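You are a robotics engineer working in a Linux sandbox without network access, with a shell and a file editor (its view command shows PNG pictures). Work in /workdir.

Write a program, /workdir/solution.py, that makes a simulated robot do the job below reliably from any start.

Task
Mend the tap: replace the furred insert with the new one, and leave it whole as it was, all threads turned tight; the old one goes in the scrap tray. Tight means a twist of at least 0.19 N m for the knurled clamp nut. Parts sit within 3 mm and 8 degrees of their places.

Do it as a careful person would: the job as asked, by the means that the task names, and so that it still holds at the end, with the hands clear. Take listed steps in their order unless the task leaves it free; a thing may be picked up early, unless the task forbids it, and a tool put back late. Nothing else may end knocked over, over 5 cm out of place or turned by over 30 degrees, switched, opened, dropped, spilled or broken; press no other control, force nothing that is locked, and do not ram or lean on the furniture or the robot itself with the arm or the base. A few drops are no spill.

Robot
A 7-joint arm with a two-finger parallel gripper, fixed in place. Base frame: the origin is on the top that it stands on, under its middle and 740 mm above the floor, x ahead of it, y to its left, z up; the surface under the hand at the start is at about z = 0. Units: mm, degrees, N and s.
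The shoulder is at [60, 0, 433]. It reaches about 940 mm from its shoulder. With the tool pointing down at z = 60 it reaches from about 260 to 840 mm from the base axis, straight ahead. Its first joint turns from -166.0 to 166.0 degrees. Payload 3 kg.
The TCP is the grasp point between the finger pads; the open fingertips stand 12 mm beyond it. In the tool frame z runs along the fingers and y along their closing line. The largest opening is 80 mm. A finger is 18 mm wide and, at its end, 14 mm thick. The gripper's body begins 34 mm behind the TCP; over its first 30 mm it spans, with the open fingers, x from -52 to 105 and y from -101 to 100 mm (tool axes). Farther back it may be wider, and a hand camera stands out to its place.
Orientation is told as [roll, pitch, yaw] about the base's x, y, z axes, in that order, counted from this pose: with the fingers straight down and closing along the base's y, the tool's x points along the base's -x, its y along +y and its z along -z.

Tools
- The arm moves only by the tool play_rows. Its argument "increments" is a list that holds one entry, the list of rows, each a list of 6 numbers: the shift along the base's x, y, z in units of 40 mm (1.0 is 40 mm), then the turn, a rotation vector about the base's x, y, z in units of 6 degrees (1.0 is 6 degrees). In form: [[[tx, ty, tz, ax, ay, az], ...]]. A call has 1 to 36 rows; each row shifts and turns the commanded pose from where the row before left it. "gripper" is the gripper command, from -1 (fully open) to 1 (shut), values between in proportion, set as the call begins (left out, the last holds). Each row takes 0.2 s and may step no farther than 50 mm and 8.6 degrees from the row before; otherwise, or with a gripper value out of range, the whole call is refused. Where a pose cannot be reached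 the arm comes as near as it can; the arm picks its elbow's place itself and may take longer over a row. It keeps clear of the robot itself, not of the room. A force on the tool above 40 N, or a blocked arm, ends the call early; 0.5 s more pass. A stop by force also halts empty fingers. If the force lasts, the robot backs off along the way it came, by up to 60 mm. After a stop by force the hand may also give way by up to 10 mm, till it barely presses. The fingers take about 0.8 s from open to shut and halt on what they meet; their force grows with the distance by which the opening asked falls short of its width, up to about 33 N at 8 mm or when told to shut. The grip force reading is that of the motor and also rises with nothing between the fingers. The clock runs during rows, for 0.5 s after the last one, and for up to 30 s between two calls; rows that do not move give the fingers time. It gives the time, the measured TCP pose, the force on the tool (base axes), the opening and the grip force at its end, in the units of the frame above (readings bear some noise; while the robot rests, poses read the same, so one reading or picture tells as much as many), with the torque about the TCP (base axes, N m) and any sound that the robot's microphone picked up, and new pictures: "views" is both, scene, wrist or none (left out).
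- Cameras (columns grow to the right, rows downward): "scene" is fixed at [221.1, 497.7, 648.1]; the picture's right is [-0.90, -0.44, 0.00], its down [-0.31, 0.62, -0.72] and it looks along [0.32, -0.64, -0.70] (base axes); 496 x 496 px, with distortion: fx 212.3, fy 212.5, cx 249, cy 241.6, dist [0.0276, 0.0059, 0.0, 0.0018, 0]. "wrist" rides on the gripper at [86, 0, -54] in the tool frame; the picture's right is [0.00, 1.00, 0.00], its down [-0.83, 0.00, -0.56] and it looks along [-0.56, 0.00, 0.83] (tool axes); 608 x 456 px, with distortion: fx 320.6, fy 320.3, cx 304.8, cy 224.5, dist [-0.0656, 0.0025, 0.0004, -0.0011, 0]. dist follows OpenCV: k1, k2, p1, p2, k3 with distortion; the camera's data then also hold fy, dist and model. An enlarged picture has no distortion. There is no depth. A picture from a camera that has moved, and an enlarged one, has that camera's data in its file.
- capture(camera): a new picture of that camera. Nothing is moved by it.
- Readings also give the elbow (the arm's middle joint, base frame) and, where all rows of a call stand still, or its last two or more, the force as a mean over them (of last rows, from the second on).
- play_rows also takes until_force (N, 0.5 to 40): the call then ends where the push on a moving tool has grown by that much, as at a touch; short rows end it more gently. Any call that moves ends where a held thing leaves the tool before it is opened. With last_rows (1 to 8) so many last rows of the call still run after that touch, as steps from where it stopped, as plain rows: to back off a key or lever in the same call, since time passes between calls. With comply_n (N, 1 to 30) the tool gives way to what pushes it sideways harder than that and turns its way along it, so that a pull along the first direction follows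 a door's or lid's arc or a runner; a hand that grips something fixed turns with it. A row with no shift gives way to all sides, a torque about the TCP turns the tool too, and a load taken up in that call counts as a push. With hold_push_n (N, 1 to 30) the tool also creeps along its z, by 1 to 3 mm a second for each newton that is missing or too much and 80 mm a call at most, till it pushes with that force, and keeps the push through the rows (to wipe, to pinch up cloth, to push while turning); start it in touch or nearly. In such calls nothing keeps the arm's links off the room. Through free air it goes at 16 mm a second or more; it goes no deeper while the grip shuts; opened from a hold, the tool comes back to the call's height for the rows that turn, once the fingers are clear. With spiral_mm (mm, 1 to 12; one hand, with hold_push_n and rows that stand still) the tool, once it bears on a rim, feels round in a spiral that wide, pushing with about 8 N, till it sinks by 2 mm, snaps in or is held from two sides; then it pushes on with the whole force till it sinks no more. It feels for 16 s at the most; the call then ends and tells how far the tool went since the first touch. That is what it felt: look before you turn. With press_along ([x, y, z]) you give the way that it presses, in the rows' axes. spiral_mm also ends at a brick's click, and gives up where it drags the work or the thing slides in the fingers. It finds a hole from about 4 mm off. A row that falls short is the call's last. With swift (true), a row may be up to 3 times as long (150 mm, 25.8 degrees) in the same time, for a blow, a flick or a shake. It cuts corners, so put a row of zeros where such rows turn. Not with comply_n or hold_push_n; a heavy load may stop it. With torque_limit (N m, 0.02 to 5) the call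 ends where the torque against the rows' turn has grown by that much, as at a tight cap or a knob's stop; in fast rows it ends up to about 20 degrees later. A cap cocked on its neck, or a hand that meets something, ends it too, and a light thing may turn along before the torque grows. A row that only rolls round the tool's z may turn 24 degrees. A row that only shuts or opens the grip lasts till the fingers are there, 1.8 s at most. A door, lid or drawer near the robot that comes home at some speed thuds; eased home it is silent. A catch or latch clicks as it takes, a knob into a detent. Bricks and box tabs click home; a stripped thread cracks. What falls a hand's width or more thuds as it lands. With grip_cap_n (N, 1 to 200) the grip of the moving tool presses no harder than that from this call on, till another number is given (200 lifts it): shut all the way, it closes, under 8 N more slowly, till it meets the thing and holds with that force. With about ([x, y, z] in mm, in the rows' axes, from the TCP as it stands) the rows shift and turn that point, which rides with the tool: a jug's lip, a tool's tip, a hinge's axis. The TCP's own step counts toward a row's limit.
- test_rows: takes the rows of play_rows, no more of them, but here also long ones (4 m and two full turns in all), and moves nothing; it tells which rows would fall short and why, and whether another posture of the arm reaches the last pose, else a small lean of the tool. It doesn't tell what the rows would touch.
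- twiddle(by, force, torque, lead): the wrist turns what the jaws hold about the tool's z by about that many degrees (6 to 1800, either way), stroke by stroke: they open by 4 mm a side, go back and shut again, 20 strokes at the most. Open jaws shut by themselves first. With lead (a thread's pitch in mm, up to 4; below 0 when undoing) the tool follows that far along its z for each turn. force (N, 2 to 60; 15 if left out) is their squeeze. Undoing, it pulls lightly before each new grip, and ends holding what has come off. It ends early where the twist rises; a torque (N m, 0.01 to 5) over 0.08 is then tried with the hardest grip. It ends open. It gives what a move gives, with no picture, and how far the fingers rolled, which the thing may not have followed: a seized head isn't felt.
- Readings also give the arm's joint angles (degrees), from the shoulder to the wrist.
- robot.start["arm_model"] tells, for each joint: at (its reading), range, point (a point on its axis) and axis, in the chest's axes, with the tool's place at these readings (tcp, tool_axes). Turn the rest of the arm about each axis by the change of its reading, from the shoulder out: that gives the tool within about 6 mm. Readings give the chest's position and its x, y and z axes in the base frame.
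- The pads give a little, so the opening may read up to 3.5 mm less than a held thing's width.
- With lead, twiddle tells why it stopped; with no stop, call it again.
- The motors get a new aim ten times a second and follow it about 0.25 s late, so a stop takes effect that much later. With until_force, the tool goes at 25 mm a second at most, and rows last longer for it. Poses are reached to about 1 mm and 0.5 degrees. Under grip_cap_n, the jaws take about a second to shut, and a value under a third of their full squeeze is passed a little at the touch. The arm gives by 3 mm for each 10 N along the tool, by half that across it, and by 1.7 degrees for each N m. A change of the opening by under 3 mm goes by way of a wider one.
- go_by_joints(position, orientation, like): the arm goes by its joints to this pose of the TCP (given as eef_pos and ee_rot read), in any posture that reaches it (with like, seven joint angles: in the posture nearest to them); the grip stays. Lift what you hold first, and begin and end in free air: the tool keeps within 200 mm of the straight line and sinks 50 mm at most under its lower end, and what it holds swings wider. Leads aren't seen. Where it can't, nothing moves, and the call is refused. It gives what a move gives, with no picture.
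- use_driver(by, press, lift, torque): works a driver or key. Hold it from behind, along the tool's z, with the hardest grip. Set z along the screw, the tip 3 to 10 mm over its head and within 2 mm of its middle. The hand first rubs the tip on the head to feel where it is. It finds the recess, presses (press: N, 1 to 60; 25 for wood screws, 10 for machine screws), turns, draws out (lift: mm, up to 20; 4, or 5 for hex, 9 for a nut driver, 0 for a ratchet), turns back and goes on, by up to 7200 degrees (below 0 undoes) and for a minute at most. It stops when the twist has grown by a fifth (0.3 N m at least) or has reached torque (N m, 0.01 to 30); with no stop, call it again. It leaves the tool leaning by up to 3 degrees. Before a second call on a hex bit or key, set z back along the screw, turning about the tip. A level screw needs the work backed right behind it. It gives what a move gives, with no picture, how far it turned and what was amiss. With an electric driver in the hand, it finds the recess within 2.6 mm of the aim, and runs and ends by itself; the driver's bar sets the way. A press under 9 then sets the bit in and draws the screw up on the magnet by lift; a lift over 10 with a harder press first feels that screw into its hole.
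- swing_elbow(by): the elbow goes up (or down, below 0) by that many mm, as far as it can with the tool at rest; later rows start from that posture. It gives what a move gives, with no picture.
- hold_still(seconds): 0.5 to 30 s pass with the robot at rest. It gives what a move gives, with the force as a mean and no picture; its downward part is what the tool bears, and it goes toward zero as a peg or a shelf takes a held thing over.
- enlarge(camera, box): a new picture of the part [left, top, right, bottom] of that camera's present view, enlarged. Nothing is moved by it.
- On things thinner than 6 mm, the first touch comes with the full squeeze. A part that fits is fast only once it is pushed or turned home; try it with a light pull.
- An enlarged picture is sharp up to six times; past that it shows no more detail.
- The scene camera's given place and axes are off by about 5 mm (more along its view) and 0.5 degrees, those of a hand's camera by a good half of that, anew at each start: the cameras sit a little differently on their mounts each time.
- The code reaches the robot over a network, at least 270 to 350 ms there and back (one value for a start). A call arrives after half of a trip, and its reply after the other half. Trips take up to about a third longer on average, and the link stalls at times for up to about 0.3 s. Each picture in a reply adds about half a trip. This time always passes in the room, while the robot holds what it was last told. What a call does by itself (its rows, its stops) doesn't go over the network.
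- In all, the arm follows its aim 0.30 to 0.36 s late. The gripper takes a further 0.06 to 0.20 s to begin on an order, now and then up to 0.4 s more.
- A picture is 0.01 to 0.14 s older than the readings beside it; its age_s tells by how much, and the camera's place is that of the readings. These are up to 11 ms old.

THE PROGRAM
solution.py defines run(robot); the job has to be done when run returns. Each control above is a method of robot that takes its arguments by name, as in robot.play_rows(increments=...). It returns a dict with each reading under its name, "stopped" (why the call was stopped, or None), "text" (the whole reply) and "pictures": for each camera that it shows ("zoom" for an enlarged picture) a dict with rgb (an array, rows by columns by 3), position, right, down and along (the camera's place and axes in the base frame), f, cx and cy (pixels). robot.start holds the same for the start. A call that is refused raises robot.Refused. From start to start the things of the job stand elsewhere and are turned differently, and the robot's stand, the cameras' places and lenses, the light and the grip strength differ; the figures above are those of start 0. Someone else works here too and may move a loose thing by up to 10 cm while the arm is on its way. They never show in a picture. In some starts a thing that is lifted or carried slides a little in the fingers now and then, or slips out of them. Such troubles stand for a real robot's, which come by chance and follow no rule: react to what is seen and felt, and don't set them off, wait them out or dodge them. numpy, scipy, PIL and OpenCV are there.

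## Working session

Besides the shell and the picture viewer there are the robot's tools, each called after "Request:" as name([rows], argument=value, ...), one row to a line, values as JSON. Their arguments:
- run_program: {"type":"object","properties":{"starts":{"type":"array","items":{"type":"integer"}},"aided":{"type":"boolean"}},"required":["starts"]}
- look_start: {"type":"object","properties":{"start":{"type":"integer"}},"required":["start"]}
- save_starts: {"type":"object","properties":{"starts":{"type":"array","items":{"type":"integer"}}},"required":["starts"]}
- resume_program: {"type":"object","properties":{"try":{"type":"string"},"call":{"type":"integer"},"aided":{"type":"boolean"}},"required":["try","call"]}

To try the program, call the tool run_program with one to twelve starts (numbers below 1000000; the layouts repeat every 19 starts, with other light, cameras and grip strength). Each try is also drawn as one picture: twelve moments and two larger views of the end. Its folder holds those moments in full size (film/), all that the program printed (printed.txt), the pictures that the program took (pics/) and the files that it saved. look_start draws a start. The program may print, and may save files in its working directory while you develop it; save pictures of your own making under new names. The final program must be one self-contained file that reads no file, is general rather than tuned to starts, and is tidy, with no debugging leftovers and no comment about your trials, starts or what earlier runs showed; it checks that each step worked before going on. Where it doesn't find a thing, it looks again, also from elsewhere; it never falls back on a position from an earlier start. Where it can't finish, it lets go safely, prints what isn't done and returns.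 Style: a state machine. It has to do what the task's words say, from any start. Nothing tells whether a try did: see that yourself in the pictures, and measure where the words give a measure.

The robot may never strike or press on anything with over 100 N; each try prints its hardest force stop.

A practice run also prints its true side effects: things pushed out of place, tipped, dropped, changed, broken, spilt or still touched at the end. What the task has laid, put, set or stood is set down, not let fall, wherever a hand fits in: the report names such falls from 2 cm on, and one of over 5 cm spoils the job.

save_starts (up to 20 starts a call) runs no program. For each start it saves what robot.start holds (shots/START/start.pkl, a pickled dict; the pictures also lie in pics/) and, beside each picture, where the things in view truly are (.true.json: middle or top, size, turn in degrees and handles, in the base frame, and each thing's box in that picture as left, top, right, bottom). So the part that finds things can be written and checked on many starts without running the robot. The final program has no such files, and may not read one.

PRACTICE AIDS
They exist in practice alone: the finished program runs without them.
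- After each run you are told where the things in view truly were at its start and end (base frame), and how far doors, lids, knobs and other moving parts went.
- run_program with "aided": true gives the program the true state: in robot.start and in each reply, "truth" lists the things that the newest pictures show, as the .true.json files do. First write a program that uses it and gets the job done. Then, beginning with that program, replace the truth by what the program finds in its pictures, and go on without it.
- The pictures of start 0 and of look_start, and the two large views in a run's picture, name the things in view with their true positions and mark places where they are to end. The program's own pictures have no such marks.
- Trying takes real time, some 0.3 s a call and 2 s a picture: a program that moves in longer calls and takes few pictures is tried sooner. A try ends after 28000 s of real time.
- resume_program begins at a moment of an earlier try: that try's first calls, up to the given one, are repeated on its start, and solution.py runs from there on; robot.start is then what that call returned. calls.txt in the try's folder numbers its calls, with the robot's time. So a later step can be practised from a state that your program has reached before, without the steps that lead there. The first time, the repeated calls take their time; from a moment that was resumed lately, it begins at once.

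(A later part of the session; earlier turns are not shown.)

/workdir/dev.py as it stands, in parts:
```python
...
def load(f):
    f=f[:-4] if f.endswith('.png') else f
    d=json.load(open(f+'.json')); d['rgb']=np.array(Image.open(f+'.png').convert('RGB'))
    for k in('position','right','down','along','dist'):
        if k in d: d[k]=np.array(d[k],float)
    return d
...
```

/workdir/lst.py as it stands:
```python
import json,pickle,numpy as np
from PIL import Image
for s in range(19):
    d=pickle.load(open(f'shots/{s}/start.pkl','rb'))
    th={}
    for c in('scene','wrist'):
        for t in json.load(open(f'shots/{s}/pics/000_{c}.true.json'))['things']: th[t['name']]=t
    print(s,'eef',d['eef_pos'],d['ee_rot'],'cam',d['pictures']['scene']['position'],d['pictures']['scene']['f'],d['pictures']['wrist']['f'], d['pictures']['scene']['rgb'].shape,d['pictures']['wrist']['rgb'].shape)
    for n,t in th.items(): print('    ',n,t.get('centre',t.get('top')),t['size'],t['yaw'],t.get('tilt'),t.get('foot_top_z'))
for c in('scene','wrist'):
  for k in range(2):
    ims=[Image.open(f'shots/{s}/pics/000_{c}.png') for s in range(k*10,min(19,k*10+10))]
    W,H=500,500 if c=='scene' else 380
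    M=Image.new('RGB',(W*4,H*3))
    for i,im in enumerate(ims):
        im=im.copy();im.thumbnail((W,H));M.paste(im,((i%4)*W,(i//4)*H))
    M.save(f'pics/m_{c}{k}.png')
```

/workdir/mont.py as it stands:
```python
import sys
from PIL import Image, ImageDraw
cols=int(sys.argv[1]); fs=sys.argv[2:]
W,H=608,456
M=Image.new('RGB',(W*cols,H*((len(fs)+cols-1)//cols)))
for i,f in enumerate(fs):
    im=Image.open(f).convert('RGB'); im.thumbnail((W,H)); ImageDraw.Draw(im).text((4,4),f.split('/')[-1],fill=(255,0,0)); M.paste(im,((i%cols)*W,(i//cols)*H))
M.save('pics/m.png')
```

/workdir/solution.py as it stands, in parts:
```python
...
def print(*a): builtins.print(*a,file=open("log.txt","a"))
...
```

View /workdir/pics/m.png

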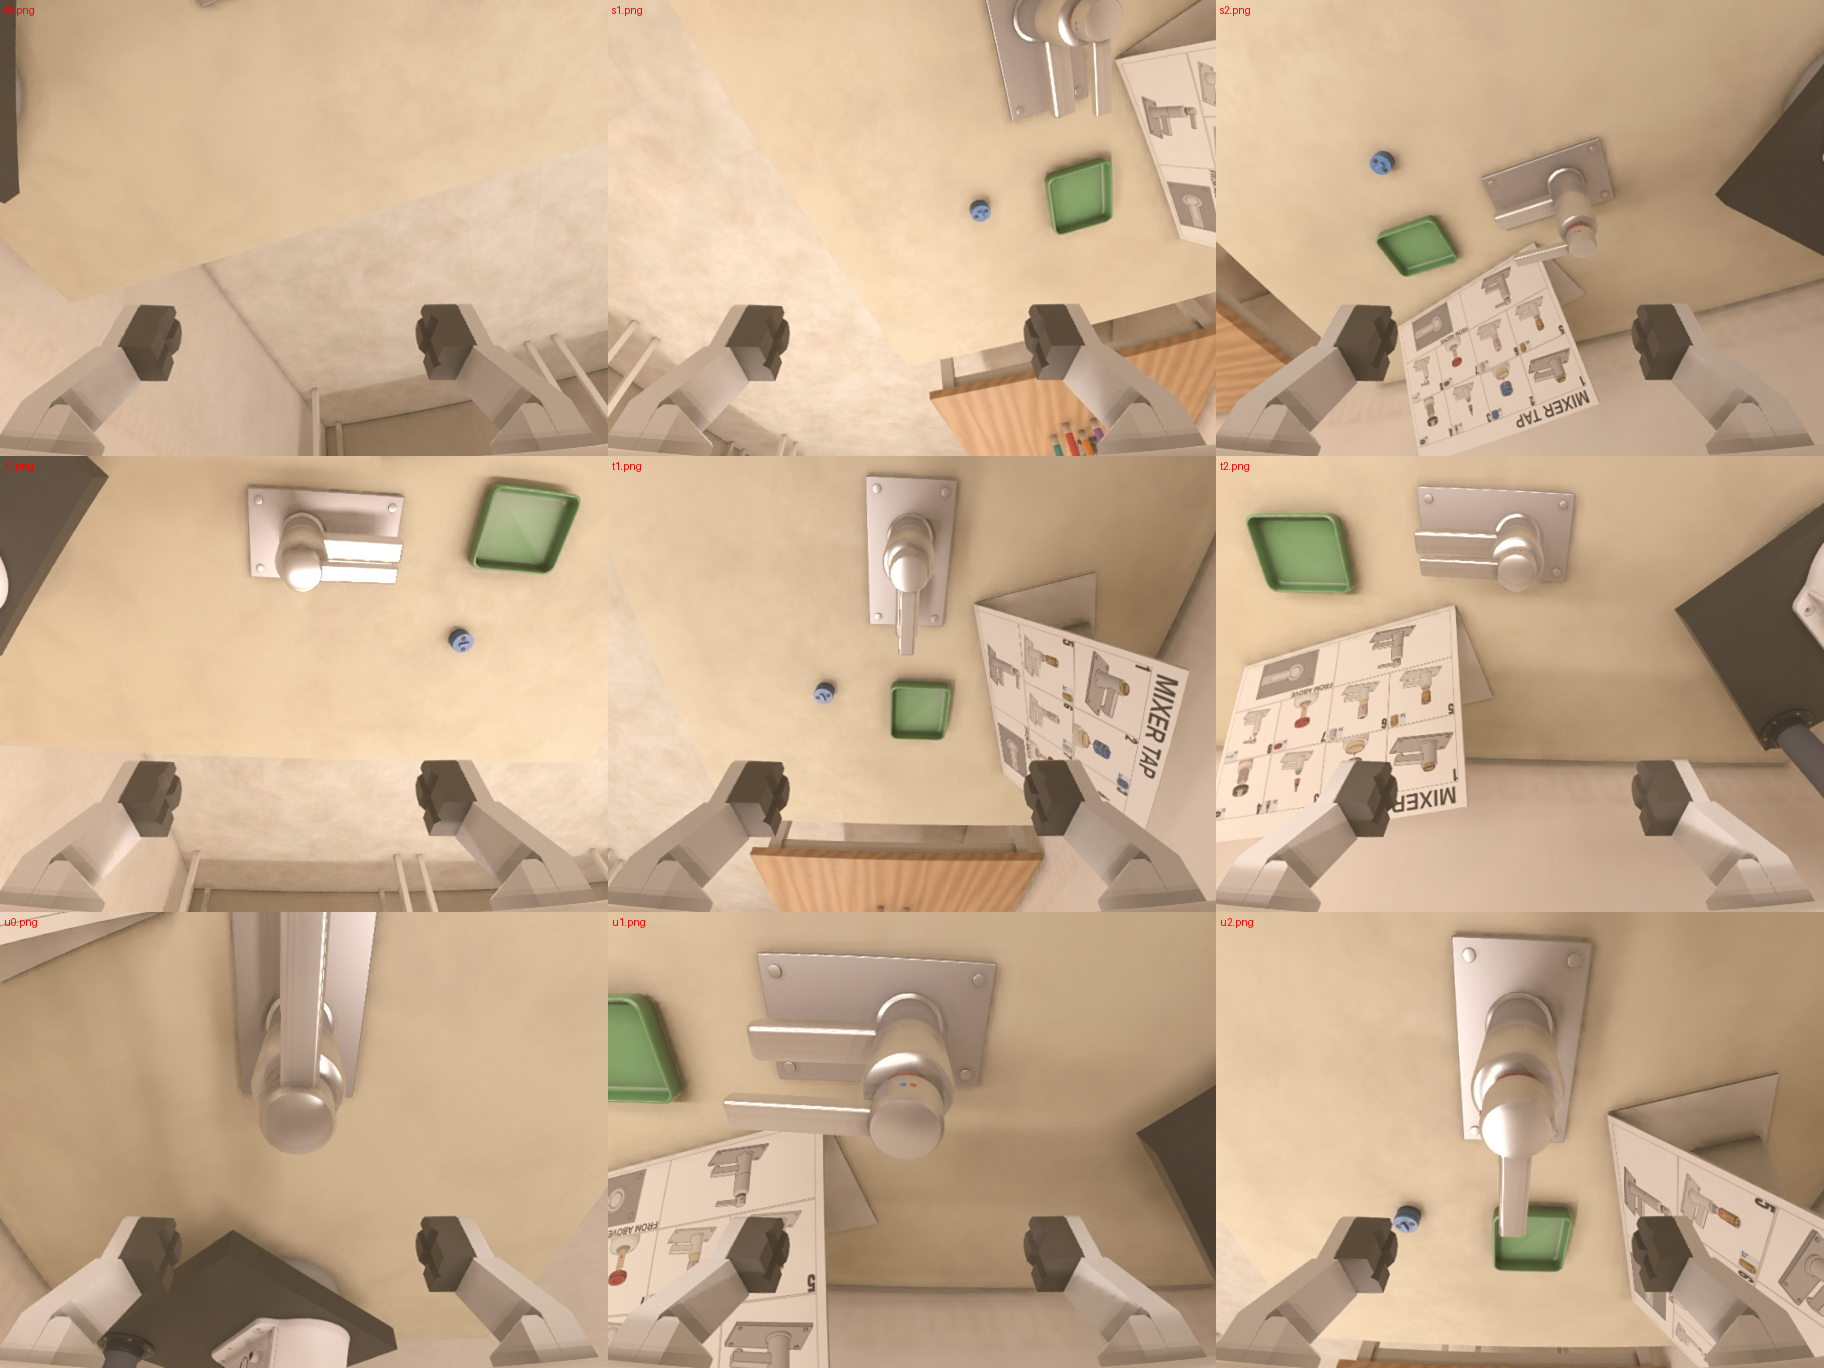

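```bash
cd /workdir && python mont.py 3 runs/004_start2/{a2,a4,a7}.png runs/005_start2/{a1,a2}.png runs/008_start2/{a0,a1,a2,a3}.png && cp pics/m.png pics/m1.png && python mont.py 3 runs/011_start2/{a0,a1,a2}.png runs/012_start2/a{0,1,2,3,4,5}.png; python lst.py | head -30
```

```text
0 eef [250.4, 353.9, 378.8] [0.0, 0.0, 0.0] cam [221.1 497.7 648.1] 212.3 320.6 (496, 496, 3) (456, 608, 3)
     new insert [592.0, 452.0, 14.0] [35.0, 35.0, 28.0] -59.0 0 [0.0, 28.0]
     tap shroud [426.0, 253.0, 121.0] [56.0, 56.0, 66.0] 45.0 0 [88.0, 154.0]
     heat stop ring [425.0, 253.0, 160.0] [33.0, 33.0, 8.0] 45.0 2 [156.0, 165.0]
     tap lever [452.0, 279.0, 176.0] [111.0, 38.0, 26.0] 45.0 3 [160.0, 191.0]
     scrap tray [695.0, 272.0, 4.0] [118.0, 98.0] -80.0 None None
     leaflet [484.0, 585.0, 133.0] [420.0, 193.0, 265.0] 37.0 0 [0.0, 265.0]
1 eef [394.1, -283.0, 442.8] [0.0, 0.0, 0.0] cam [401.  647.1 648.9] 255.0 320.6 (496, 496, 3) (456, 608, 3)
     new insert [435.0, -280.0, 14.0] [35.0, 35.0, 28.0] 18.0 0 [0.0, 28.0]
     tap shroud [383.0, -494.0, 121.0] [56.0, 56.0, 66.0] 135.0 0 [88.0, 154.0]
     heat stop ring [383.0, -494.0, 160.0] [33.0, 33.0, 8.0] 135.0 2 [156.0, 165.0]
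     tap lever [357.0, -467.0, 176.0] [111.0, 38.0, 26.0] 135.0 3 [160.0, 191.0]
     scrap tray [309.0, -179.0, 4.0] [118.0, 98.0] -122.0 None None
2 eef [442.0, 53.5, 446.0] [0.0, 0.0, 0.0] cam [399.8 647.1 808.5] 238.4 320.6 (496, 496, 3) (456, 608, 3)
     new insert [335.0, 77.0, 14.0] [35.0, 35.0, 28.0] -111.0 0 [0.0, 28.0]
     tap shroud [570.0, -78.0, 121.0] [56.0, 56.0, 66.0] 180.0 0 [88.0, 154.0]
     heat stop ring [570.0, -78.0, 160.0] [33.0, 33.0, 8.0] -180.0 2 [156.0, 165.0]
     tap lever [533.0, -78.0, 176.0] [111.0, 38.0, 26.0] 180.0 3 [160.0, 191.0]
     scrap tray [260.0, -108.0, 4.0] [118.0, 98.0] 180.0 None None
3 eef [502.1, 202.8, 400.5] [0.0, 0.0, 0.0] cam [220.8 647.7 647.9] 178.2 320.6 (496, 496, 3) (456, 608, 3)
     new insert [653.0, 414.0, 14.0] [35.0, 35.0, 28.0] 62.0 0 [0.0, 28.0]
     tap shroud [355.0, 324.0, 121.0] [56.0, 56.0, 66.0] 45.0 0 [88.0, 154.0]
     tap lever [381.0, 350.0, 176.0] [111.0, 38.0, 26.0] 45.0 3 [160.0, 191.0]
     scrap tray [553.0, 564.0, 4.0] [118.0, 98.0] 45.0 None None
4 eef [309.0, -383.7, 452.4] [0.0, 0.0, 0.0] cam [ 52.  647.2 649.6] 230.9 320.6 (496, 496, 3) (456, 608, 3)
     new insert [332.0, -108.0, 14.0] [35.0, 35.0, 28.0] -124.0 0 [0.0, 28.0]
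     tap shroud [419.0, -458.0, 121.0] [56.0, 56.0, 66.0] 135.0 0 [88.0, 154.0]
     tap lever [393.0, -432.0, 176.0] [111.0, 38.0, 26.0] 135.0 3 [160.0, 191.0]
     scrap tray [419.0, -254.0, 4.0] [118.0, 98.0] 82.0 None None
5 eef [-118.9, 526.5, 365.6] [0.0, 0.0, 0.0] cam [ 400.3 -497.1  648.5] 189.3 320.6 (496, 496, 3) (456, 608, 3)Exception ignored on flushing sys.stdout:
BrokenPipeError: [Errno 32] Broken pipe
```

View /workdir/pics/m1.png

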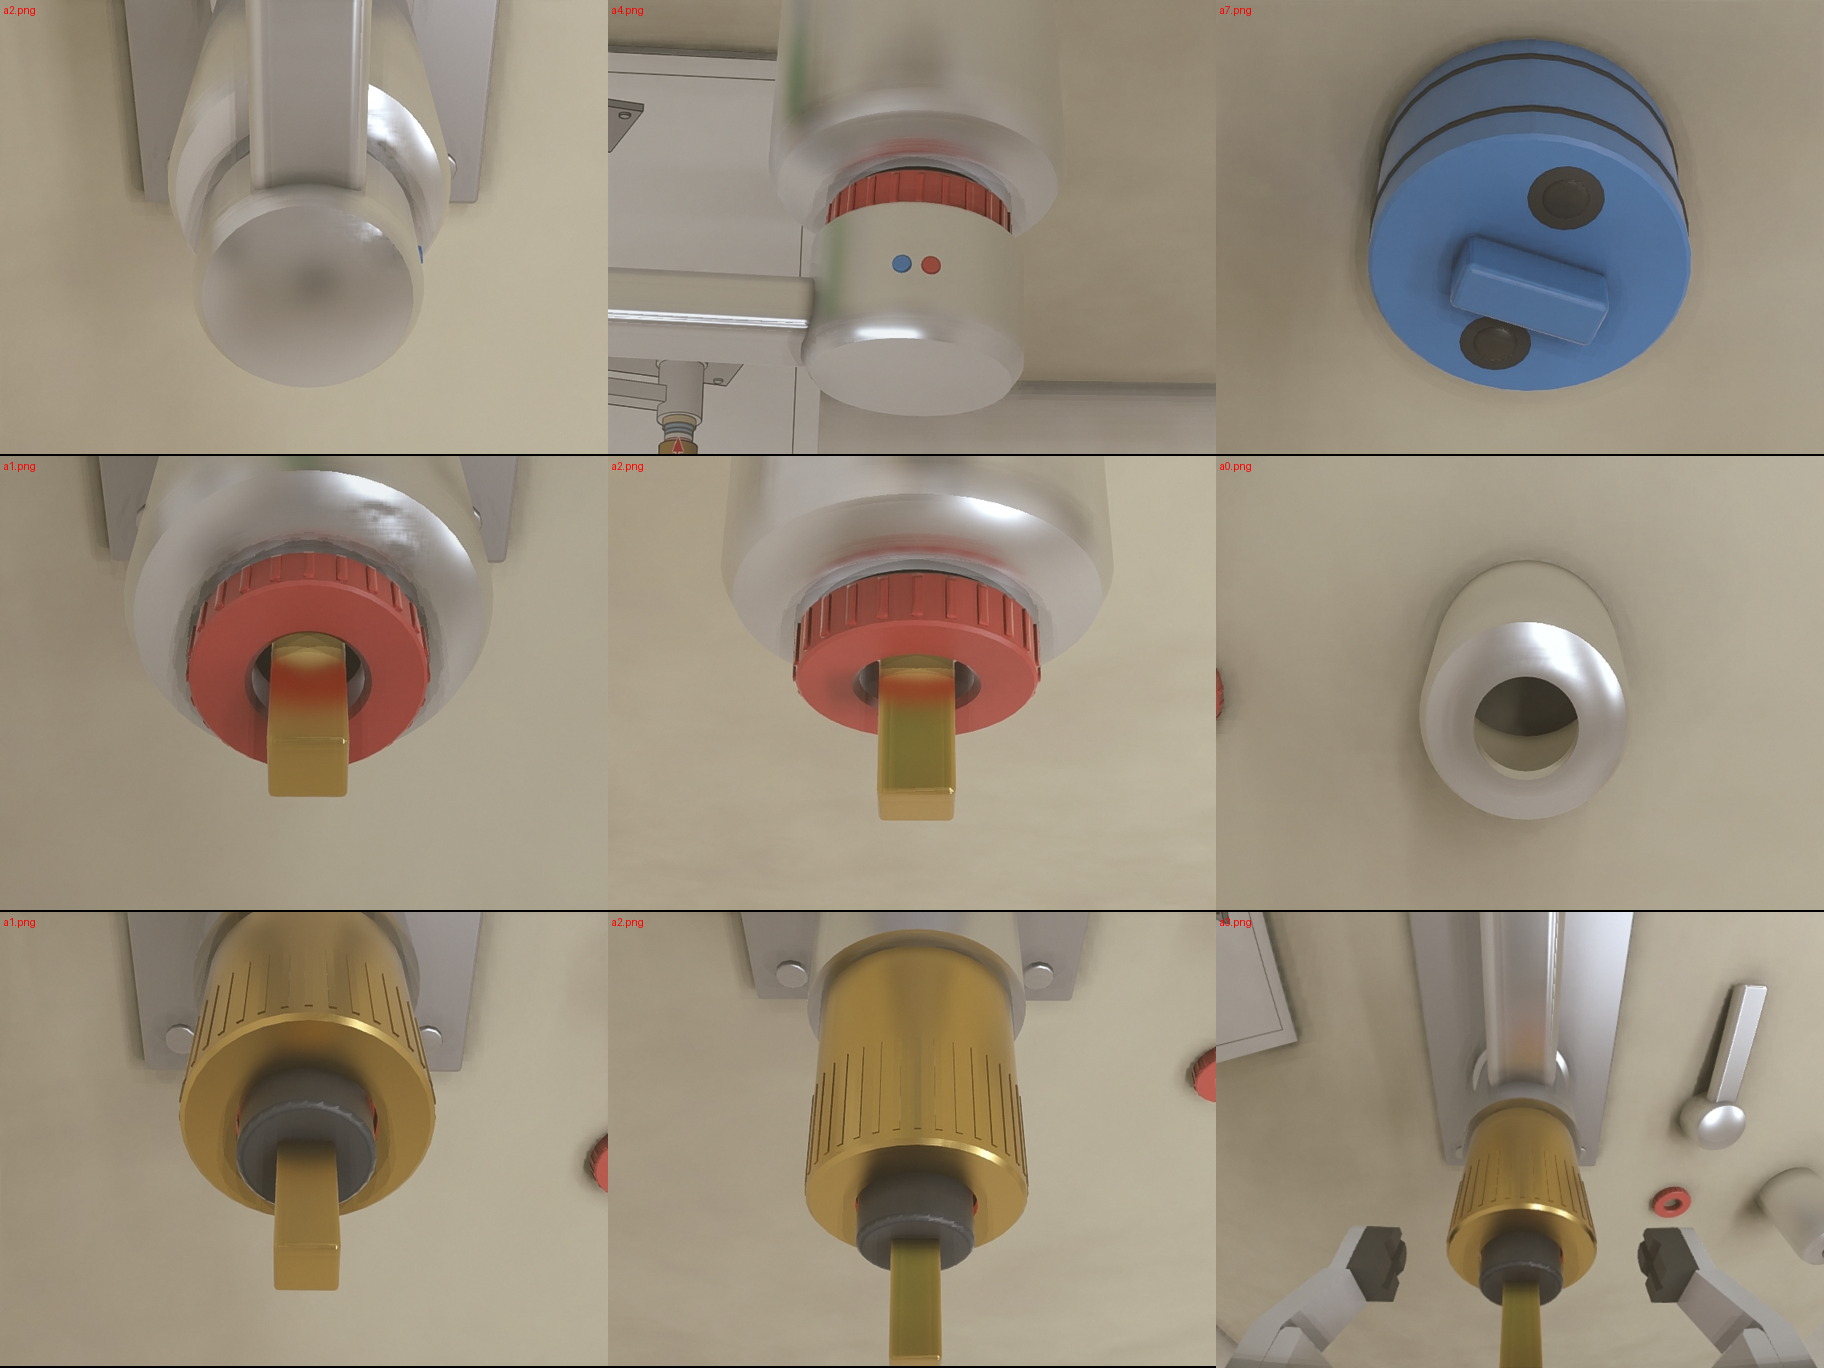

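View /workdir/pics/m.png

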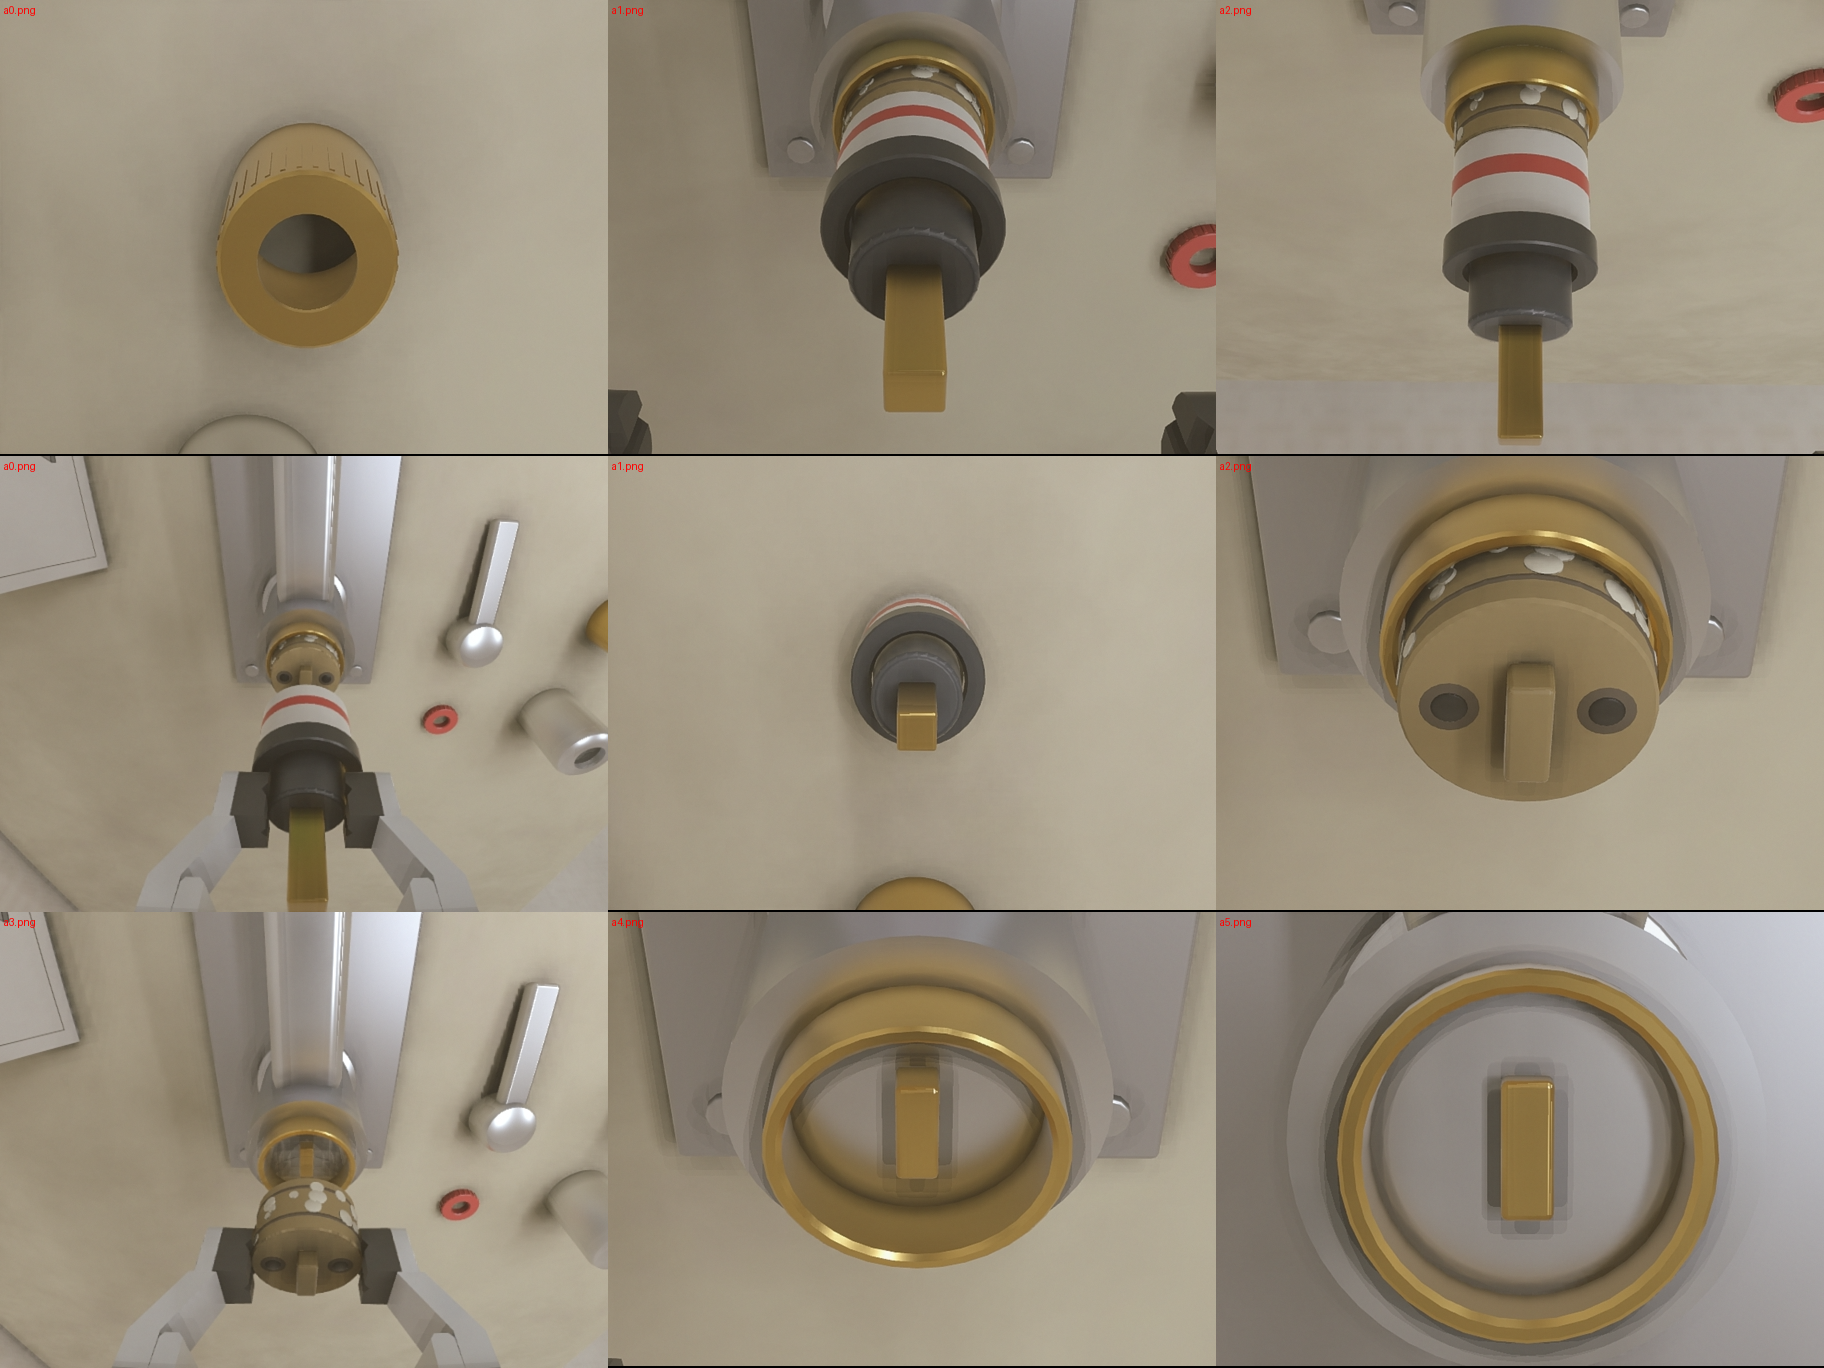

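```bash
cd /workdir && python - <<'E'
import pickle
d=pickle.load(open('shots/3/start.pkl','rb'))
print(d.keys()); print(d['arm_model']); print(d['text'])
for s in range(19):
    d=pickle.load(open(f'shots/{s}/start.pkl','rb')); print(s,d['chest position'],d['arm_model']['joints'][-1]['range'] if 'joints' in d['arm_model'] else '')
E
cat runs/016_start2/solution.py | tail -30; tail -5 runs/016_start2/printed.txt; cat runs/013_start2/solution.py | tail -40
```

```text
dict_keys(['stopped', 'text', 'time', 'eef_pos', 'ee_rot', 'contact_force', 'moment', 'grip_width', 'finger_force', 'joint angles', 'elbow', 'chest position', 'chest axes', 'pictures', 'arm_model'])
{'at': [21.94, -8.41, 2.65, 133.01, 0.47, 55.39, 24.29], 'range': [[-164.0, 164.0], [-99.0, 99.0], [-164.0, 164.0], [6.0, 174.0], [-164.0, 164.0], [-33.0, 179.0], [-209.0, 119.0]], 'point': [[60.0, 0.0, 0.0], [60.0, 0.0, 0.0], [17.1, -17.3, 312.6], [91.3, 16.7, 324.7], [421.8, 166.6, 174.5], [421.8, 166.6, 174.5], [502.0, 202.8, 67.5]], 'axis': [[0.0, 0.0, 1.0], [-0.3736, 0.9276, 0.0], [-0.1357, -0.0547, 0.9892], [-0.4156, 0.9095, -0.0068], [0.7502, 0.3386, -0.5679], [-0.4114, 0.9115, 0.0], [0.0001, 0.0001, -1.0]], 'slides': [False, False, False, False, False, False, False], 'tcp': [502.1, 202.9, -32.5], 'tool_axes': [[-1.0, 0.0, -0.0001], [0.0, 1.0, 0.0001], [0.0001, 0.0001, -1.0]]}
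time: 0.0
eef_pos: [502.1, 202.8, 400.5]
ee_rot: [0.0, 0.0, 0.0]
contact_force: [0.4, 1.3, 0.2]
moment: [0.03, -0.01, -0.01]
grip_width: 80.0
finger_force: 0.1
joint angles: [21.9, -8.4, 2.6, 133.0, 0.5, 55.4, 24.3]
elbow: [89.5, 16.5, 757.5]
chest position: [0.1, 0.1, 433.1]
chest axes: [[1.0, 0.0, 0.0], [0.0, 1.0, 0.0], [0.0, 0.0, 1.0]]
0 [-0.1, 0.0, 433.1] 
1 [-0.1, -0.1, 433.2] 
2 [-0.0, 0.1, 433.1] 
3 [0.1, 0.1, 433.1] 
4 [0.0, -0.1, 432.8] 
5 [-0.1, -0.0, 433.1] 
6 [0.0, -0.1, 432.9] 
7 [0.0, -0.0, 433.1] 
8 [-0.0, 0.0, 432.9] 
9 [0.0, 0.0, 433.1] 
10 [0.2, 0.1, 433.0] 
11 [0.1, -0.0, 432.9] 
12 [0.2, 0.1, 433.2] 
13 [0.0, 0.2, 432.9] 
14 [-0.2, -0.1, 433.0] 
15 [0.1, -0.2, 433.1] 
16 [-0.1, -0.0, 433.0] 
17 [-0.1, 0.2, 433.0] 
18 [-0.1, 0.2, 432.9] 
        R=ori(yaw,(elev-55.7)); al=R@np.array([-.563,0,.826])
        C=np.array(pt,float)-al*dist
        return s.go(C-R@np.array([86,0,-54.]),R)
    def fine(s,p,R=None,tol=.3):
        p=np.array(p,float); s.go(p,R,step=30)
        for i in range(4):
            e=p-s.p
            if np.linalg.norm(e)<tol: break
            s.by(e,tag='  fix')
    def park(s,P,z,w=70):
        s.go([s.cp[0],s.cp[1],265]); s.go([P[0],P[1],265]); s.go([P[0],P[1],z+12]);
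        s.by([0,0,-25],step=2,until_force=4)
        s.grip(w); s.by([0,0,60]); s.tr(); s.go([P[0],P[1],265])
    def roll(s,deg,dz=0,rate=20,**k):
        n=int(np.ceil(abs(deg)/rate))
        return s.rows([[0,0,dz/n/40,0,0,deg/n/6]]*n,'roll',**k)
    def fetch(s,P,z,yaw,w=70):
        s.go([s.cp[0],s.cp[1],265]); s.go([P[0],P[1],265],ori(yaw),gripper=1-w/40); s.go([P[0],P[1],z+50]); s.fine([P[0],P[1],z]); s.grip(0); s.by([0,0,20],step=5); s.go([P[0],P[1],265])
def run(robot):
    a=A(robot)
    T=np.array([570,-78,0.])
    for off,yw in(([0,1.5],0),([-2,0],0),([1.5,-2],3),([1,1],6)):
        print('OFF',off,yw)
        a.fine(T+[*off,201],ori(yw),tol=.6); 
        r=a.by([0,0,-24],step=1.5,until_force=4)
        if a.p[2]>190:
            r=a.rows([np.zeros(6)]*10,'spiral',hold_push_n=6,spiral_mm=3); print(r['text'].split('chest axes')[1][60:])
        a.tr('lever','cart')
        a.by([0,0,0],tail=2)
        a.by([0,0,201-a.p[2]],step=4)
d in row 10: it sank and bears again, or is held from two sides; the commanded pose is now the measured one
   T tap cartridge [570.0, -78.0, 146.0] [35.0, 35.0, 72.0] -178.0 0 [110.0, 182.0]
   T tap lever [533.0, -82.0, 177.0] [111.0, 38.0, 26.0] -174.0 0 [164.0, 190.0]
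by t 905.9 p [570.2, -78.3, 178.6] r [0.1, 0.1, 6.0] F [-0.1, 0.3, -0.3] M [-0.02, -0.01, 0.0] w 37.6 ff 45.0 j7 -54.5  ['mean force: [-0.07, 0.21, 0.52]']
by t 908.1 p [570.2, -78.7, 200.1] r [0.1, 0.1, 6.0] F [0.1, -1.0, -1.4] M [0.0, -0.05, 0.04] w 37.6 ff 45.1 j7 -53.0  []
        r=s.upd(s.r.capture(camera=cam)); s.save(name,r['pictures'][cam]); return r['pictures'][cam]
    def zoom(s,name,pt,half):
        R=s.R; C=s.p+R@np.array([86,0,-54.]); v=R.T@(np.array(pt,float)-C)
        z=v@[-.563,0,.826]; u=304.8+320.6*v[1]/z; w=224.5+320.6*(v@[-.826,0,-.563])/z
        h=max(38,320.6*half/z)
        box=[int(np.clip(x,0,m)) for x,m in zip([u-h*4/3,w-h,u+h*4/3,w+h],[608,456,608,456])]
        r=s.upd(s.r.enlarge(camera='wrist',box=box)); s.save(name,r['pictures']['zoom']); return r['pictures']['zoom']
    def view(s,pt,yaw,dist,elev):
        R=ori(yaw,(elev-55.7)); al=R@np.array([-.563,0,.826])
        C=np.array(pt,float)-al*dist
        return s.go(C-R@np.array([86,0,-54.]),R)
    def fine(s,p,R=None,tol=.3):
        p=np.array(p,float); s.go(p,R,step=30)
        for i in range(4):
            e=p-s.p
            if np.linalg.norm(e)<tol: break
            s.by(e,tag='  fix')
    def park(s,P,z,w=70):
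        s.go([s.cp[0],s.cp[1],265]); s.go([P[0],P[1],265]); s.go([P[0],P[1],z+12]);
        s.by([0,0,-25],step=2,until_force=4)
        s.grip(w); s.by([0,0,60]); s.tr(); s.go([P[0],P[1],265])
    def roll(s,deg,dz=0,rate=20,**k):
        n=int(np.ceil(abs(deg)/rate))
        return s.rows([[0,0,dz/n/40,0,0,deg/n/6]]*n,'roll',**k)
    def fetch(s,P,z,yaw,w=70):
        s.go([s.cp[0],s.cp[1],265]); s.go([P[0],P[1],265],ori(yaw),gripper=1-w/40); s.go([P[0],P[1],z+50]); s.fine([P[0],P[1],z]); s.grip(0); s.by([0,0,20],step=5); s.go([P[0],P[1],265])
def run(robot):
    a=A(robot)
    T=np.array([570,-78,0.])
    a.fetch([335,77],25,69,60)
    a.go(T+[0,0,265],ori(0)); a.go(T+[0,0,150]); a.fine(T+[0,0,128]); a.tr('new')
    a.by([0,0,-20],step=1,until_force=5); a.tr('new')
    a.grip(60);a.by([0,0,40]); a.tr('new')
    a.fetch([479,190],47,0,60)
    a.go(T+[0,0,265],ori(0)); a.go(T+[0,0,180]); a.fine(T+[0,0,168]); a.tr('new','cart')
    a.by([0,0,-16],step=1,until_force=5); a.tr('new','cart')
    a.grip(60);a.by([0,0,60]); a.tr('new','cart','press')
    a.fetch([580,190],54,0,80)
    a.go(T+[0,0,265],ori(0)); a.fine(T+[0,0,242]); a.tr('nut')
    a.by([0,0,-100],step=3,until_force=5); a.tr('nut','cart','press')
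```

```bash
cd /workdir && cat > exp/v1.py <<'E'
import json, math
import numpy as np
from PIL import Image
from scipy.spatial.transform import Rotation as Rot
DOWN=np.diag([-1.,1,-1])
def rz(a): return Rot.from_euler('z',a,degrees=True).as_matrix()
def ori(a): return Rot.from_euler('xyz',a,degrees=True).as_matrix()@DOWN
def az(p): return math.degrees(math.atan2(p[1],p[0]-60))
def wrap(a): return (a+180)%360-180
LOG=open('log.txt','w')
def log(*a): print(*a,file=LOG,flush=True)
class Arm:
    def __init__(s,robot):
        s.robot=robot; s.truth={}; s.n=0; s.calls=0; s.note(robot.start); s.aim=np.r_[s.p,s.r['ee_rot']]
    def note(s,r):
        if 'eef_pos' in r: s.r=r; s.p=np.array(r['eef_pos'],float); s.w=r['grip_width']
        s.seen={t['name']:t for t in (r.get('truth') or [])}; s.truth.update(s.seen)
        return r
    def sync(s):
        a=np.array(s.r['ee_rot'],float); a[2]=s.aim[5]+wrap(a[2]-s.aim[5]); s.aim=np.r_[s.p,a]
    def run(s,poses,tag='',**k):
        while poses:
            part,poses=poses[:36],poses[36:]
            rows=[];a=s.aim
            for b in part:
                rows.append([*map(float,(b[:3]-a[:3])/40),*map(float,Rot.from_matrix(ori(b[3:])@ori(a[3:]).T).as_rotvec(degrees=True)/6)]); a=b
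            y0=s.aim[5]; j0=s.r['joint angles'][6]
            r=s.note(s.robot.play_rows(increments=[rows],**k)); s.aim=a; s.calls+=1
            extra=[l for l in r['text'].split('\n') if not l.startswith('joints allow') and l.split(':')[0] not in('time','eef_pos','ee_rot','contact_force','moment','grip_width','finger_force','joint angles','elbow','chest position','chest axes')]
            log(s.calls,tag,'t',r['time'],'p',r['eef_pos'],'r',r['ee_rot'],'F',r['contact_force'],'M',r['moment'],'w',s.w,'j7',r['joint angles'][6],'STOP' if r['stopped'] else '',[e[:200] for e in extra])
            if r['stopped'] or 'hold_push_n' in k:
                s.aim=s.aim.copy(); s.aim[5]=y0-(r['joint angles'][6]-j0); s.sync(); break
        return r
    def go(s,*legs,tag='go',**k):
        poses=[];a=s.aim
        for leg in legs:
            b=a.copy(); 
            for i,key in enumerate(('x','y','z','roll','pitch','yaw')):
                if key in leg: b[i]=leg[key]
            if 'xy' in leg: b[:2]=leg['xy'][:2]
            if 'p' in leg: b[:3]=leg['p']
            d=b-a; spin=np.abs(d[:5]).max()<1e-6 or leg.get('spin')
            n=max(1,math.ceil(max(np.linalg.norm(d[:3])/leg.get('step',45),np.abs(d[3:]).sum()/(leg.get('rate',22) if spin else 8.3))))
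            poses+=[a+d*(i+1)/n for i in range(n)]; a=b
        return s.run(poses,tag,**k)
    def settle(s,p,tol=.5):
        for i in range(3):
            e=np.array(p)-s.p
            if np.linalg.norm(e[:2])<tol and abs(e[2])<1: break
            s.aim[:3]=s.p; s.go(dict(p=p),tag='  fix')
    def grip(s,w): return s.run([s.aim.copy()],'grip',gripper=float(np.clip(1-w/40,-1,1)))
    def save(s,name,p):
        name='%03d_%s'%(s.n,name); s.n+=1
        Image.fromarray(p['rgb']).save(name+'.png')
        json.dump({a:(np.array(b).tolist()) for a,b in p.items() if a!='rgb'}|{'eef':s.r['eef_pos'],'rot':s.r['ee_rot'],'truth':s.truth,'q':s.r['joint angles'],'w':s.w},open(name+'.json','w'))
    def cap(s,name,cam='wrist'):
        old=dict(s.truth)
        r=s.note(s.robot.capture(camera=cam)); s.save(name,r['pictures'][cam]); s.calls+=1
        for n,t in s.seen.items():
            if n in old and (np.abs(np.array(t.get('centre',t.get('top')))-old[n].get('centre',old[n].get('top'))).max()>0 or abs(wrap(t['yaw']-old[n]['yaw']))>0 or t.get('tilt')!=old[n].get('tilt')):
                c=np.array(t.get('centre',t.get('top')))
                log('     T',name,n,c,'rel',np.round(c-s.p,1),'yaw',t['yaw'],'tilt',t.get('tilt'),t.get('foot_top_z'))
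    def zoom(s,name,pt,half):
        R=ori(s.r['ee_rot']); C=s.p+R@np.array([86,0,-54.]); v=R.T@(np.array(pt,float)-C)
        z=v@[-.563,0,.826]; u=304.8+320.6*v[1]/z; w=224.5+320.6*(v@[-.826,0,-.563])/z
        h=max(38,320.6*half/z)
        box=[int(np.clip(x,0,m)) for x,m in zip([u-h*4/3,w-h,u+h*4/3,w+h],[608,456,608,456])]
        r=s.note(s.robot.enlarge(camera='wrist',box=box)); s.save(name,r['pictures']['zoom']); s.calls+=1
PARTS={'lever':('tap lever',164.5,14.5,37.4,26),'ring':('heat stop ring',156,13,31.7,8),'shroud':('tap shroud',88,63,55,66),'nut':('knurled clamp nut',94,56.5,47.6,56),
 'cart':('tap cartridge',110,46.5,23.5,72),'old':('furred insert',88,24.5,33.6,28),'new':('new insert',88,24.5,33.6,28)}
class Lost(Exception): pass
def run(robot):
    a=Arm(robot)
    try: job(a)
    except Lost as e:
        log('LOST',e); print('LOST',e)
        a.cap('lost'); a.cap('lost','scene')
        a.go(dict(z=max(a.p[2],300)),gripper=-1); a.cap('lost');a.go(dict(z=420)); a.cap('lost');a.go(dict(yaw=az(a.p)+90));a.cap('lost'); a.cap('lost','scene')
def job(a):
    def legal(yaw,p,sym=360,pref=None):
        c=az(p)+45 if pref is None else pref
        return c+(yaw-c+sym/2)%sym-sym/2
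    p=a.p.copy(); z=az(p)
    a.go(dict(z=450,yaw=z)); a.go(dict(yaw=z-90))
    for i in range(4):
        a.cap('s%d'%i)
        if i<3: a.go(dict(yaw=a.aim[5]+90))
    t=a.truth.get('tap shroud'); T=np.array(t['centre'])[:2]; TY=t['yaw']; RT=rz(TY)[:2,:2]
    z=az(T)
    a.go(dict(xy=T,z=430,yaw=z+180))
    for i in range(4):
        a.cap('t%d'%i)
        if i<3: a.go(dict(yaw=a.aim[5]-90))
    a.go(dict(z=260))
    for i in range(4):
        a.cap('u%d'%i)
        if i<3: a.go(dict(yaw=a.aim[5]+90))
    def pos(n): t=a.truth[n]; return np.array(t.get('centre',t.get('top')),float)
    tray=pos('scrap tray')[:2]; new=pos('new insert')[:2]
    spots={}
    def spot(name,tall):
        best=None
        for x in range(-320,330,10):
            for y in range(-340,-100,10):
                P=T+RT@[x,y]; rr=np.hypot(P[0]-60,P[1])
                if not 330<rr<680 or (P[0]<300 and abs(P[1])<330): continue
                if np.linalg.norm(P-tray)<(200 if tall else 150) or np.linalg.norm(P-new)<(160 if tall else 110): continue
                if np.hypot(x-np.clip(x,0,110),y)<(150 if tall else 190): continue
                if any(np.linalg.norm(P-Q)<(150 if n=='lever' else 90) for n,Q in spots.items()): continue
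                u=(np.array([60,0])-P)/rr; W=P+u*np.clip((T-P)@u,0,250)
                if np.linalg.norm(W-T)<140: continue
                c=np.hypot(x,y)
                if best is None or c<best[0]: best=c,P
        if best is None: raise Lost('no spot')
        spots[name]=best[1]; return best[1]
    YT=legal(TY,T,180)
    YL=legal(TY+180,T)
    if not -100<YL-az(T)<190: YL=legal(TY,T)
    side=1 if abs(wrap(YL-TY))>90 else -1
    def check(n):
        if a.w<PARTS[n][3]-8 or 'left the tool' in (a.r['stopped'] or ''): raise Lost(n)
    def hand(n,tag):
        check(n); a.cap(n+'_'+tag); a.zoom(n+'_'+tag+'z',a.p+[0,0,-PARTS[n][2]+PARTS[n][4]/2],max(36,PARTS[n][4]*.75) if n!='lever' else 70)
    def pick(n,P,foot,yaw,pitch=0,top=None):
        name,_,g,w,h=PARTS[n]
        a.go(dict(z=max(a.aim[2],foot+g+65,230)),dict(xy=P,yaw=yaw,pitch=0),dict(z=foot+g+65),gripper=-1,tag='to '+n)
        a.cap(n+'_pre'); a.zoom(n+'_prez',[*P,foot+h/2],max(32,h*.7) if n!='lever' else 85)
        if foot<10:
            t=a.truth[name]; Q=pos(name)[:2]
            if n=='lever': Q=Q-37.5*rz(t['yaw'])[:2,0]
            if np.linalg.norm(Q-P)>8: log('MOVED',n,Q-P); print('MOVED',n,Q-P,t); return pick(n,Q,foot,legal(t['yaw'],Q,180,yaw),pitch)
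            P=Q; yaw=legal(t['yaw'],Q,180,yaw) if n in('lever','new','cart') else yaw
        G=np.r_[P,foot+g]
        a.go(dict(p=G+[0,0,20],yaw=yaw,pitch=pitch),dict(p=G,step=4),gripper=1-min(80,w+28)/40,tag='down'); a.settle(G)
        a.cap(n+'_at')
        a.grip(0); hand(n,'held')
        a.go(dict(z=G[2]+(12 if foot<10 else 30),step=5),dict(z=G[2]+(40 if foot<10 else 45)),tag='lift'); hand(n,'lifted')
        return yaw
    def park(n,P,yaw,floor=0,pitch=0,H=None):
        name,_,g,w,h=PARTS[n]
        H=max(a.aim[2],(196 if n in('lever','ring','shroud','nut') else 135)+g)
        a.go(dict(z=H,step=15),tag='up'); check(n)
        a.go(dict(xy=P,yaw=yaw),dict(z=floor+g+14,pitch=pitch),tag='carry'); hand(n,'over')
        a.go(dict(z=floor+g-10,step=2),until_force=4,tag='set'); check(n)
        a.grip(min(80,w+24)); a.go(dict(z=a.aim[2]+25,step=10),dict(z=floor+g+65,pitch=0),tag='off'); a.cap(n+'_parked'); a.zoom(n+'_parkedz',[*P,floor+h/2],max(32,h*.7) if n!='lever' else 85)
    def fit(n,yaw,top):
        name,foot,g,w,h=PARTS[n]
        a.go(dict(z=top+g+14,pitch=0),tag='up'); check(n)
        a.go(dict(xy=T,yaw=yaw),dict(z=top+g+4,step=2.5),tag='carry'); hand(n,'over')
        c=pos(name)[:2]
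        if n=='lever': c=c-37.5*rz(a.truth[name]['yaw'])[:2,0]
        e=T-c if np.linalg.norm(T-c)>1.3 else 0*T
        G=np.r_[a.p[:2]+e if np.any(e) else T,top+g+4]; a.settle(G)
        a.go(dict(z=foot+g-4,step=3),until_force=5,tag='insert'); check(n)
        if a.p[2]>foot+g+2.5:
            a.run([a.aim.copy()]*10,'spiral',hold_push_n=6,spiral_mm=3); check(n)
            a.go(dict(z=foot+g-4,step=3),until_force=5,tag='insert'); check(n)
        hand(n,'in')
    def leave(n):
        a.grip(min(80,PARTS[n][3]+24)); a.go(dict(z=a.aim[2]+30,step=10),dict(z=a.aim[2]+65)); a.cap(n+'_done'); a.zoom(n+'_donez',[*T,PARTS[n][1]+PARTS[n][4]/2],45)
    yaws={}
    pick('lever',T,164.5,YL); P=spot('lever',0); yaws['lever']=az(P)+(0 if side<0 else 0)+45; park('lever',P,legal(YL,P) if -100<legal(YL,P)-az(P)<190 else YL,pitch=-7*side); yaws['lever']=a.aim[5]
    a.go(dict(z=240),dict(xy=T,yaw=z-90))
    for i in range(4):
        a.cap('r%d'%i); a.zoom('rz%d'%i,[*T,160],36)
        if i<3: a.go(dict(yaw=a.aim[5]+90))
    for n in('ring','shroud'):
        pick(n,T,PARTS[n][1],YT); park(n,spot(n,n!='ring'),YT)
    a.go(dict(z=230),dict(xy=T,yaw=z-70),dict(z=215),gripper=-1); a.cap('nut_tap'); a.zoom('nut_tapz',[*T,135],50)
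    a.go(dict(z=170),dict(z=151,step=4),gripper=1-62/40); a.settle([*T,151])
    for i in range(5):
        a.grip(0); a.go(dict(yaw=a.aim[5]+240,z=152.2,spin=1),tag='undo')
        if i<4: a.grip(62); a.go(dict(yaw=z-70,z=151,spin=1),tag='back'); a.settle([*T,151],.8)
    hand('nut','held'); a.go(dict(z=190,step=5),tag='lift'); hand('nut','lifted'); P=spot('nut',1); park('nut',P,az(P)+120); yaws['nut']=a.aim[5]
    for n in('cart','old'):
        pick(n,T,PARTS[n][1],YT)
        if n=='cart': park(n,spot(n,1),YT)
        else:
            a.go(dict(z=260)); check(n);a.cap('traylook'); P=pos('scrap tray')[:2]; rr=np.hypot(P[0]-60,P[1])
            if rr>750: P=P+(np.array([60,0])-P)/rr*min(35,rr-750)
            park(n,P,legal(a.truth['scrap tray']['yaw']+90,P,180,az(P)),floor=4)
    a.go(dict(z=230),dict(xy=T,yaw=YT),dict(z=170)); a.cap('seat'); a.zoom('seatz',[*T,95],32)
    P=pos('new insert')[:2]; ny=a.truth['new insert']['yaw']
    pick('new',P,0,legal(ny,P,180)); fit('new',YT,98); leave('new')
    pick('cart',spots['cart'],0,YT); fit('cart',YT,116); leave('cart')
    pick('nut',spots['nut'],0,yaws['nut']); fit('nut',z+170,182)
    for i in range(7):
        r=a.go(dict(yaw=z-70,z=a.aim[2]-1.2,spin=1,rate=22 if i<4 else 10),tag='tighten',torque_limit=.28)
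        if r['stopped']: break
        a.grip(62); a.go(dict(yaw=z+170,z=151.5,spin=1),tag='back'); a.settle([*T,151.5],.8); a.grip(0)
    leave('nut')
    for n in('shroud','ring'):
        pick(n,spots[n],0,YT); fit(n,YT,182); leave(n)
    pick('lever',spots['lever'],2.5,yaws['lever'],pitch=-7*side); fit('lever',YL,182); a.settle([*T,a.p[2]]); leave('lever')
    a.go(dict(z=330)); a.cap('end'); a.cap('end','scene')
    print('done',a.r['time'],a.calls)
E
cp exp/v1.py solution.py
```

```text
(no output)
```

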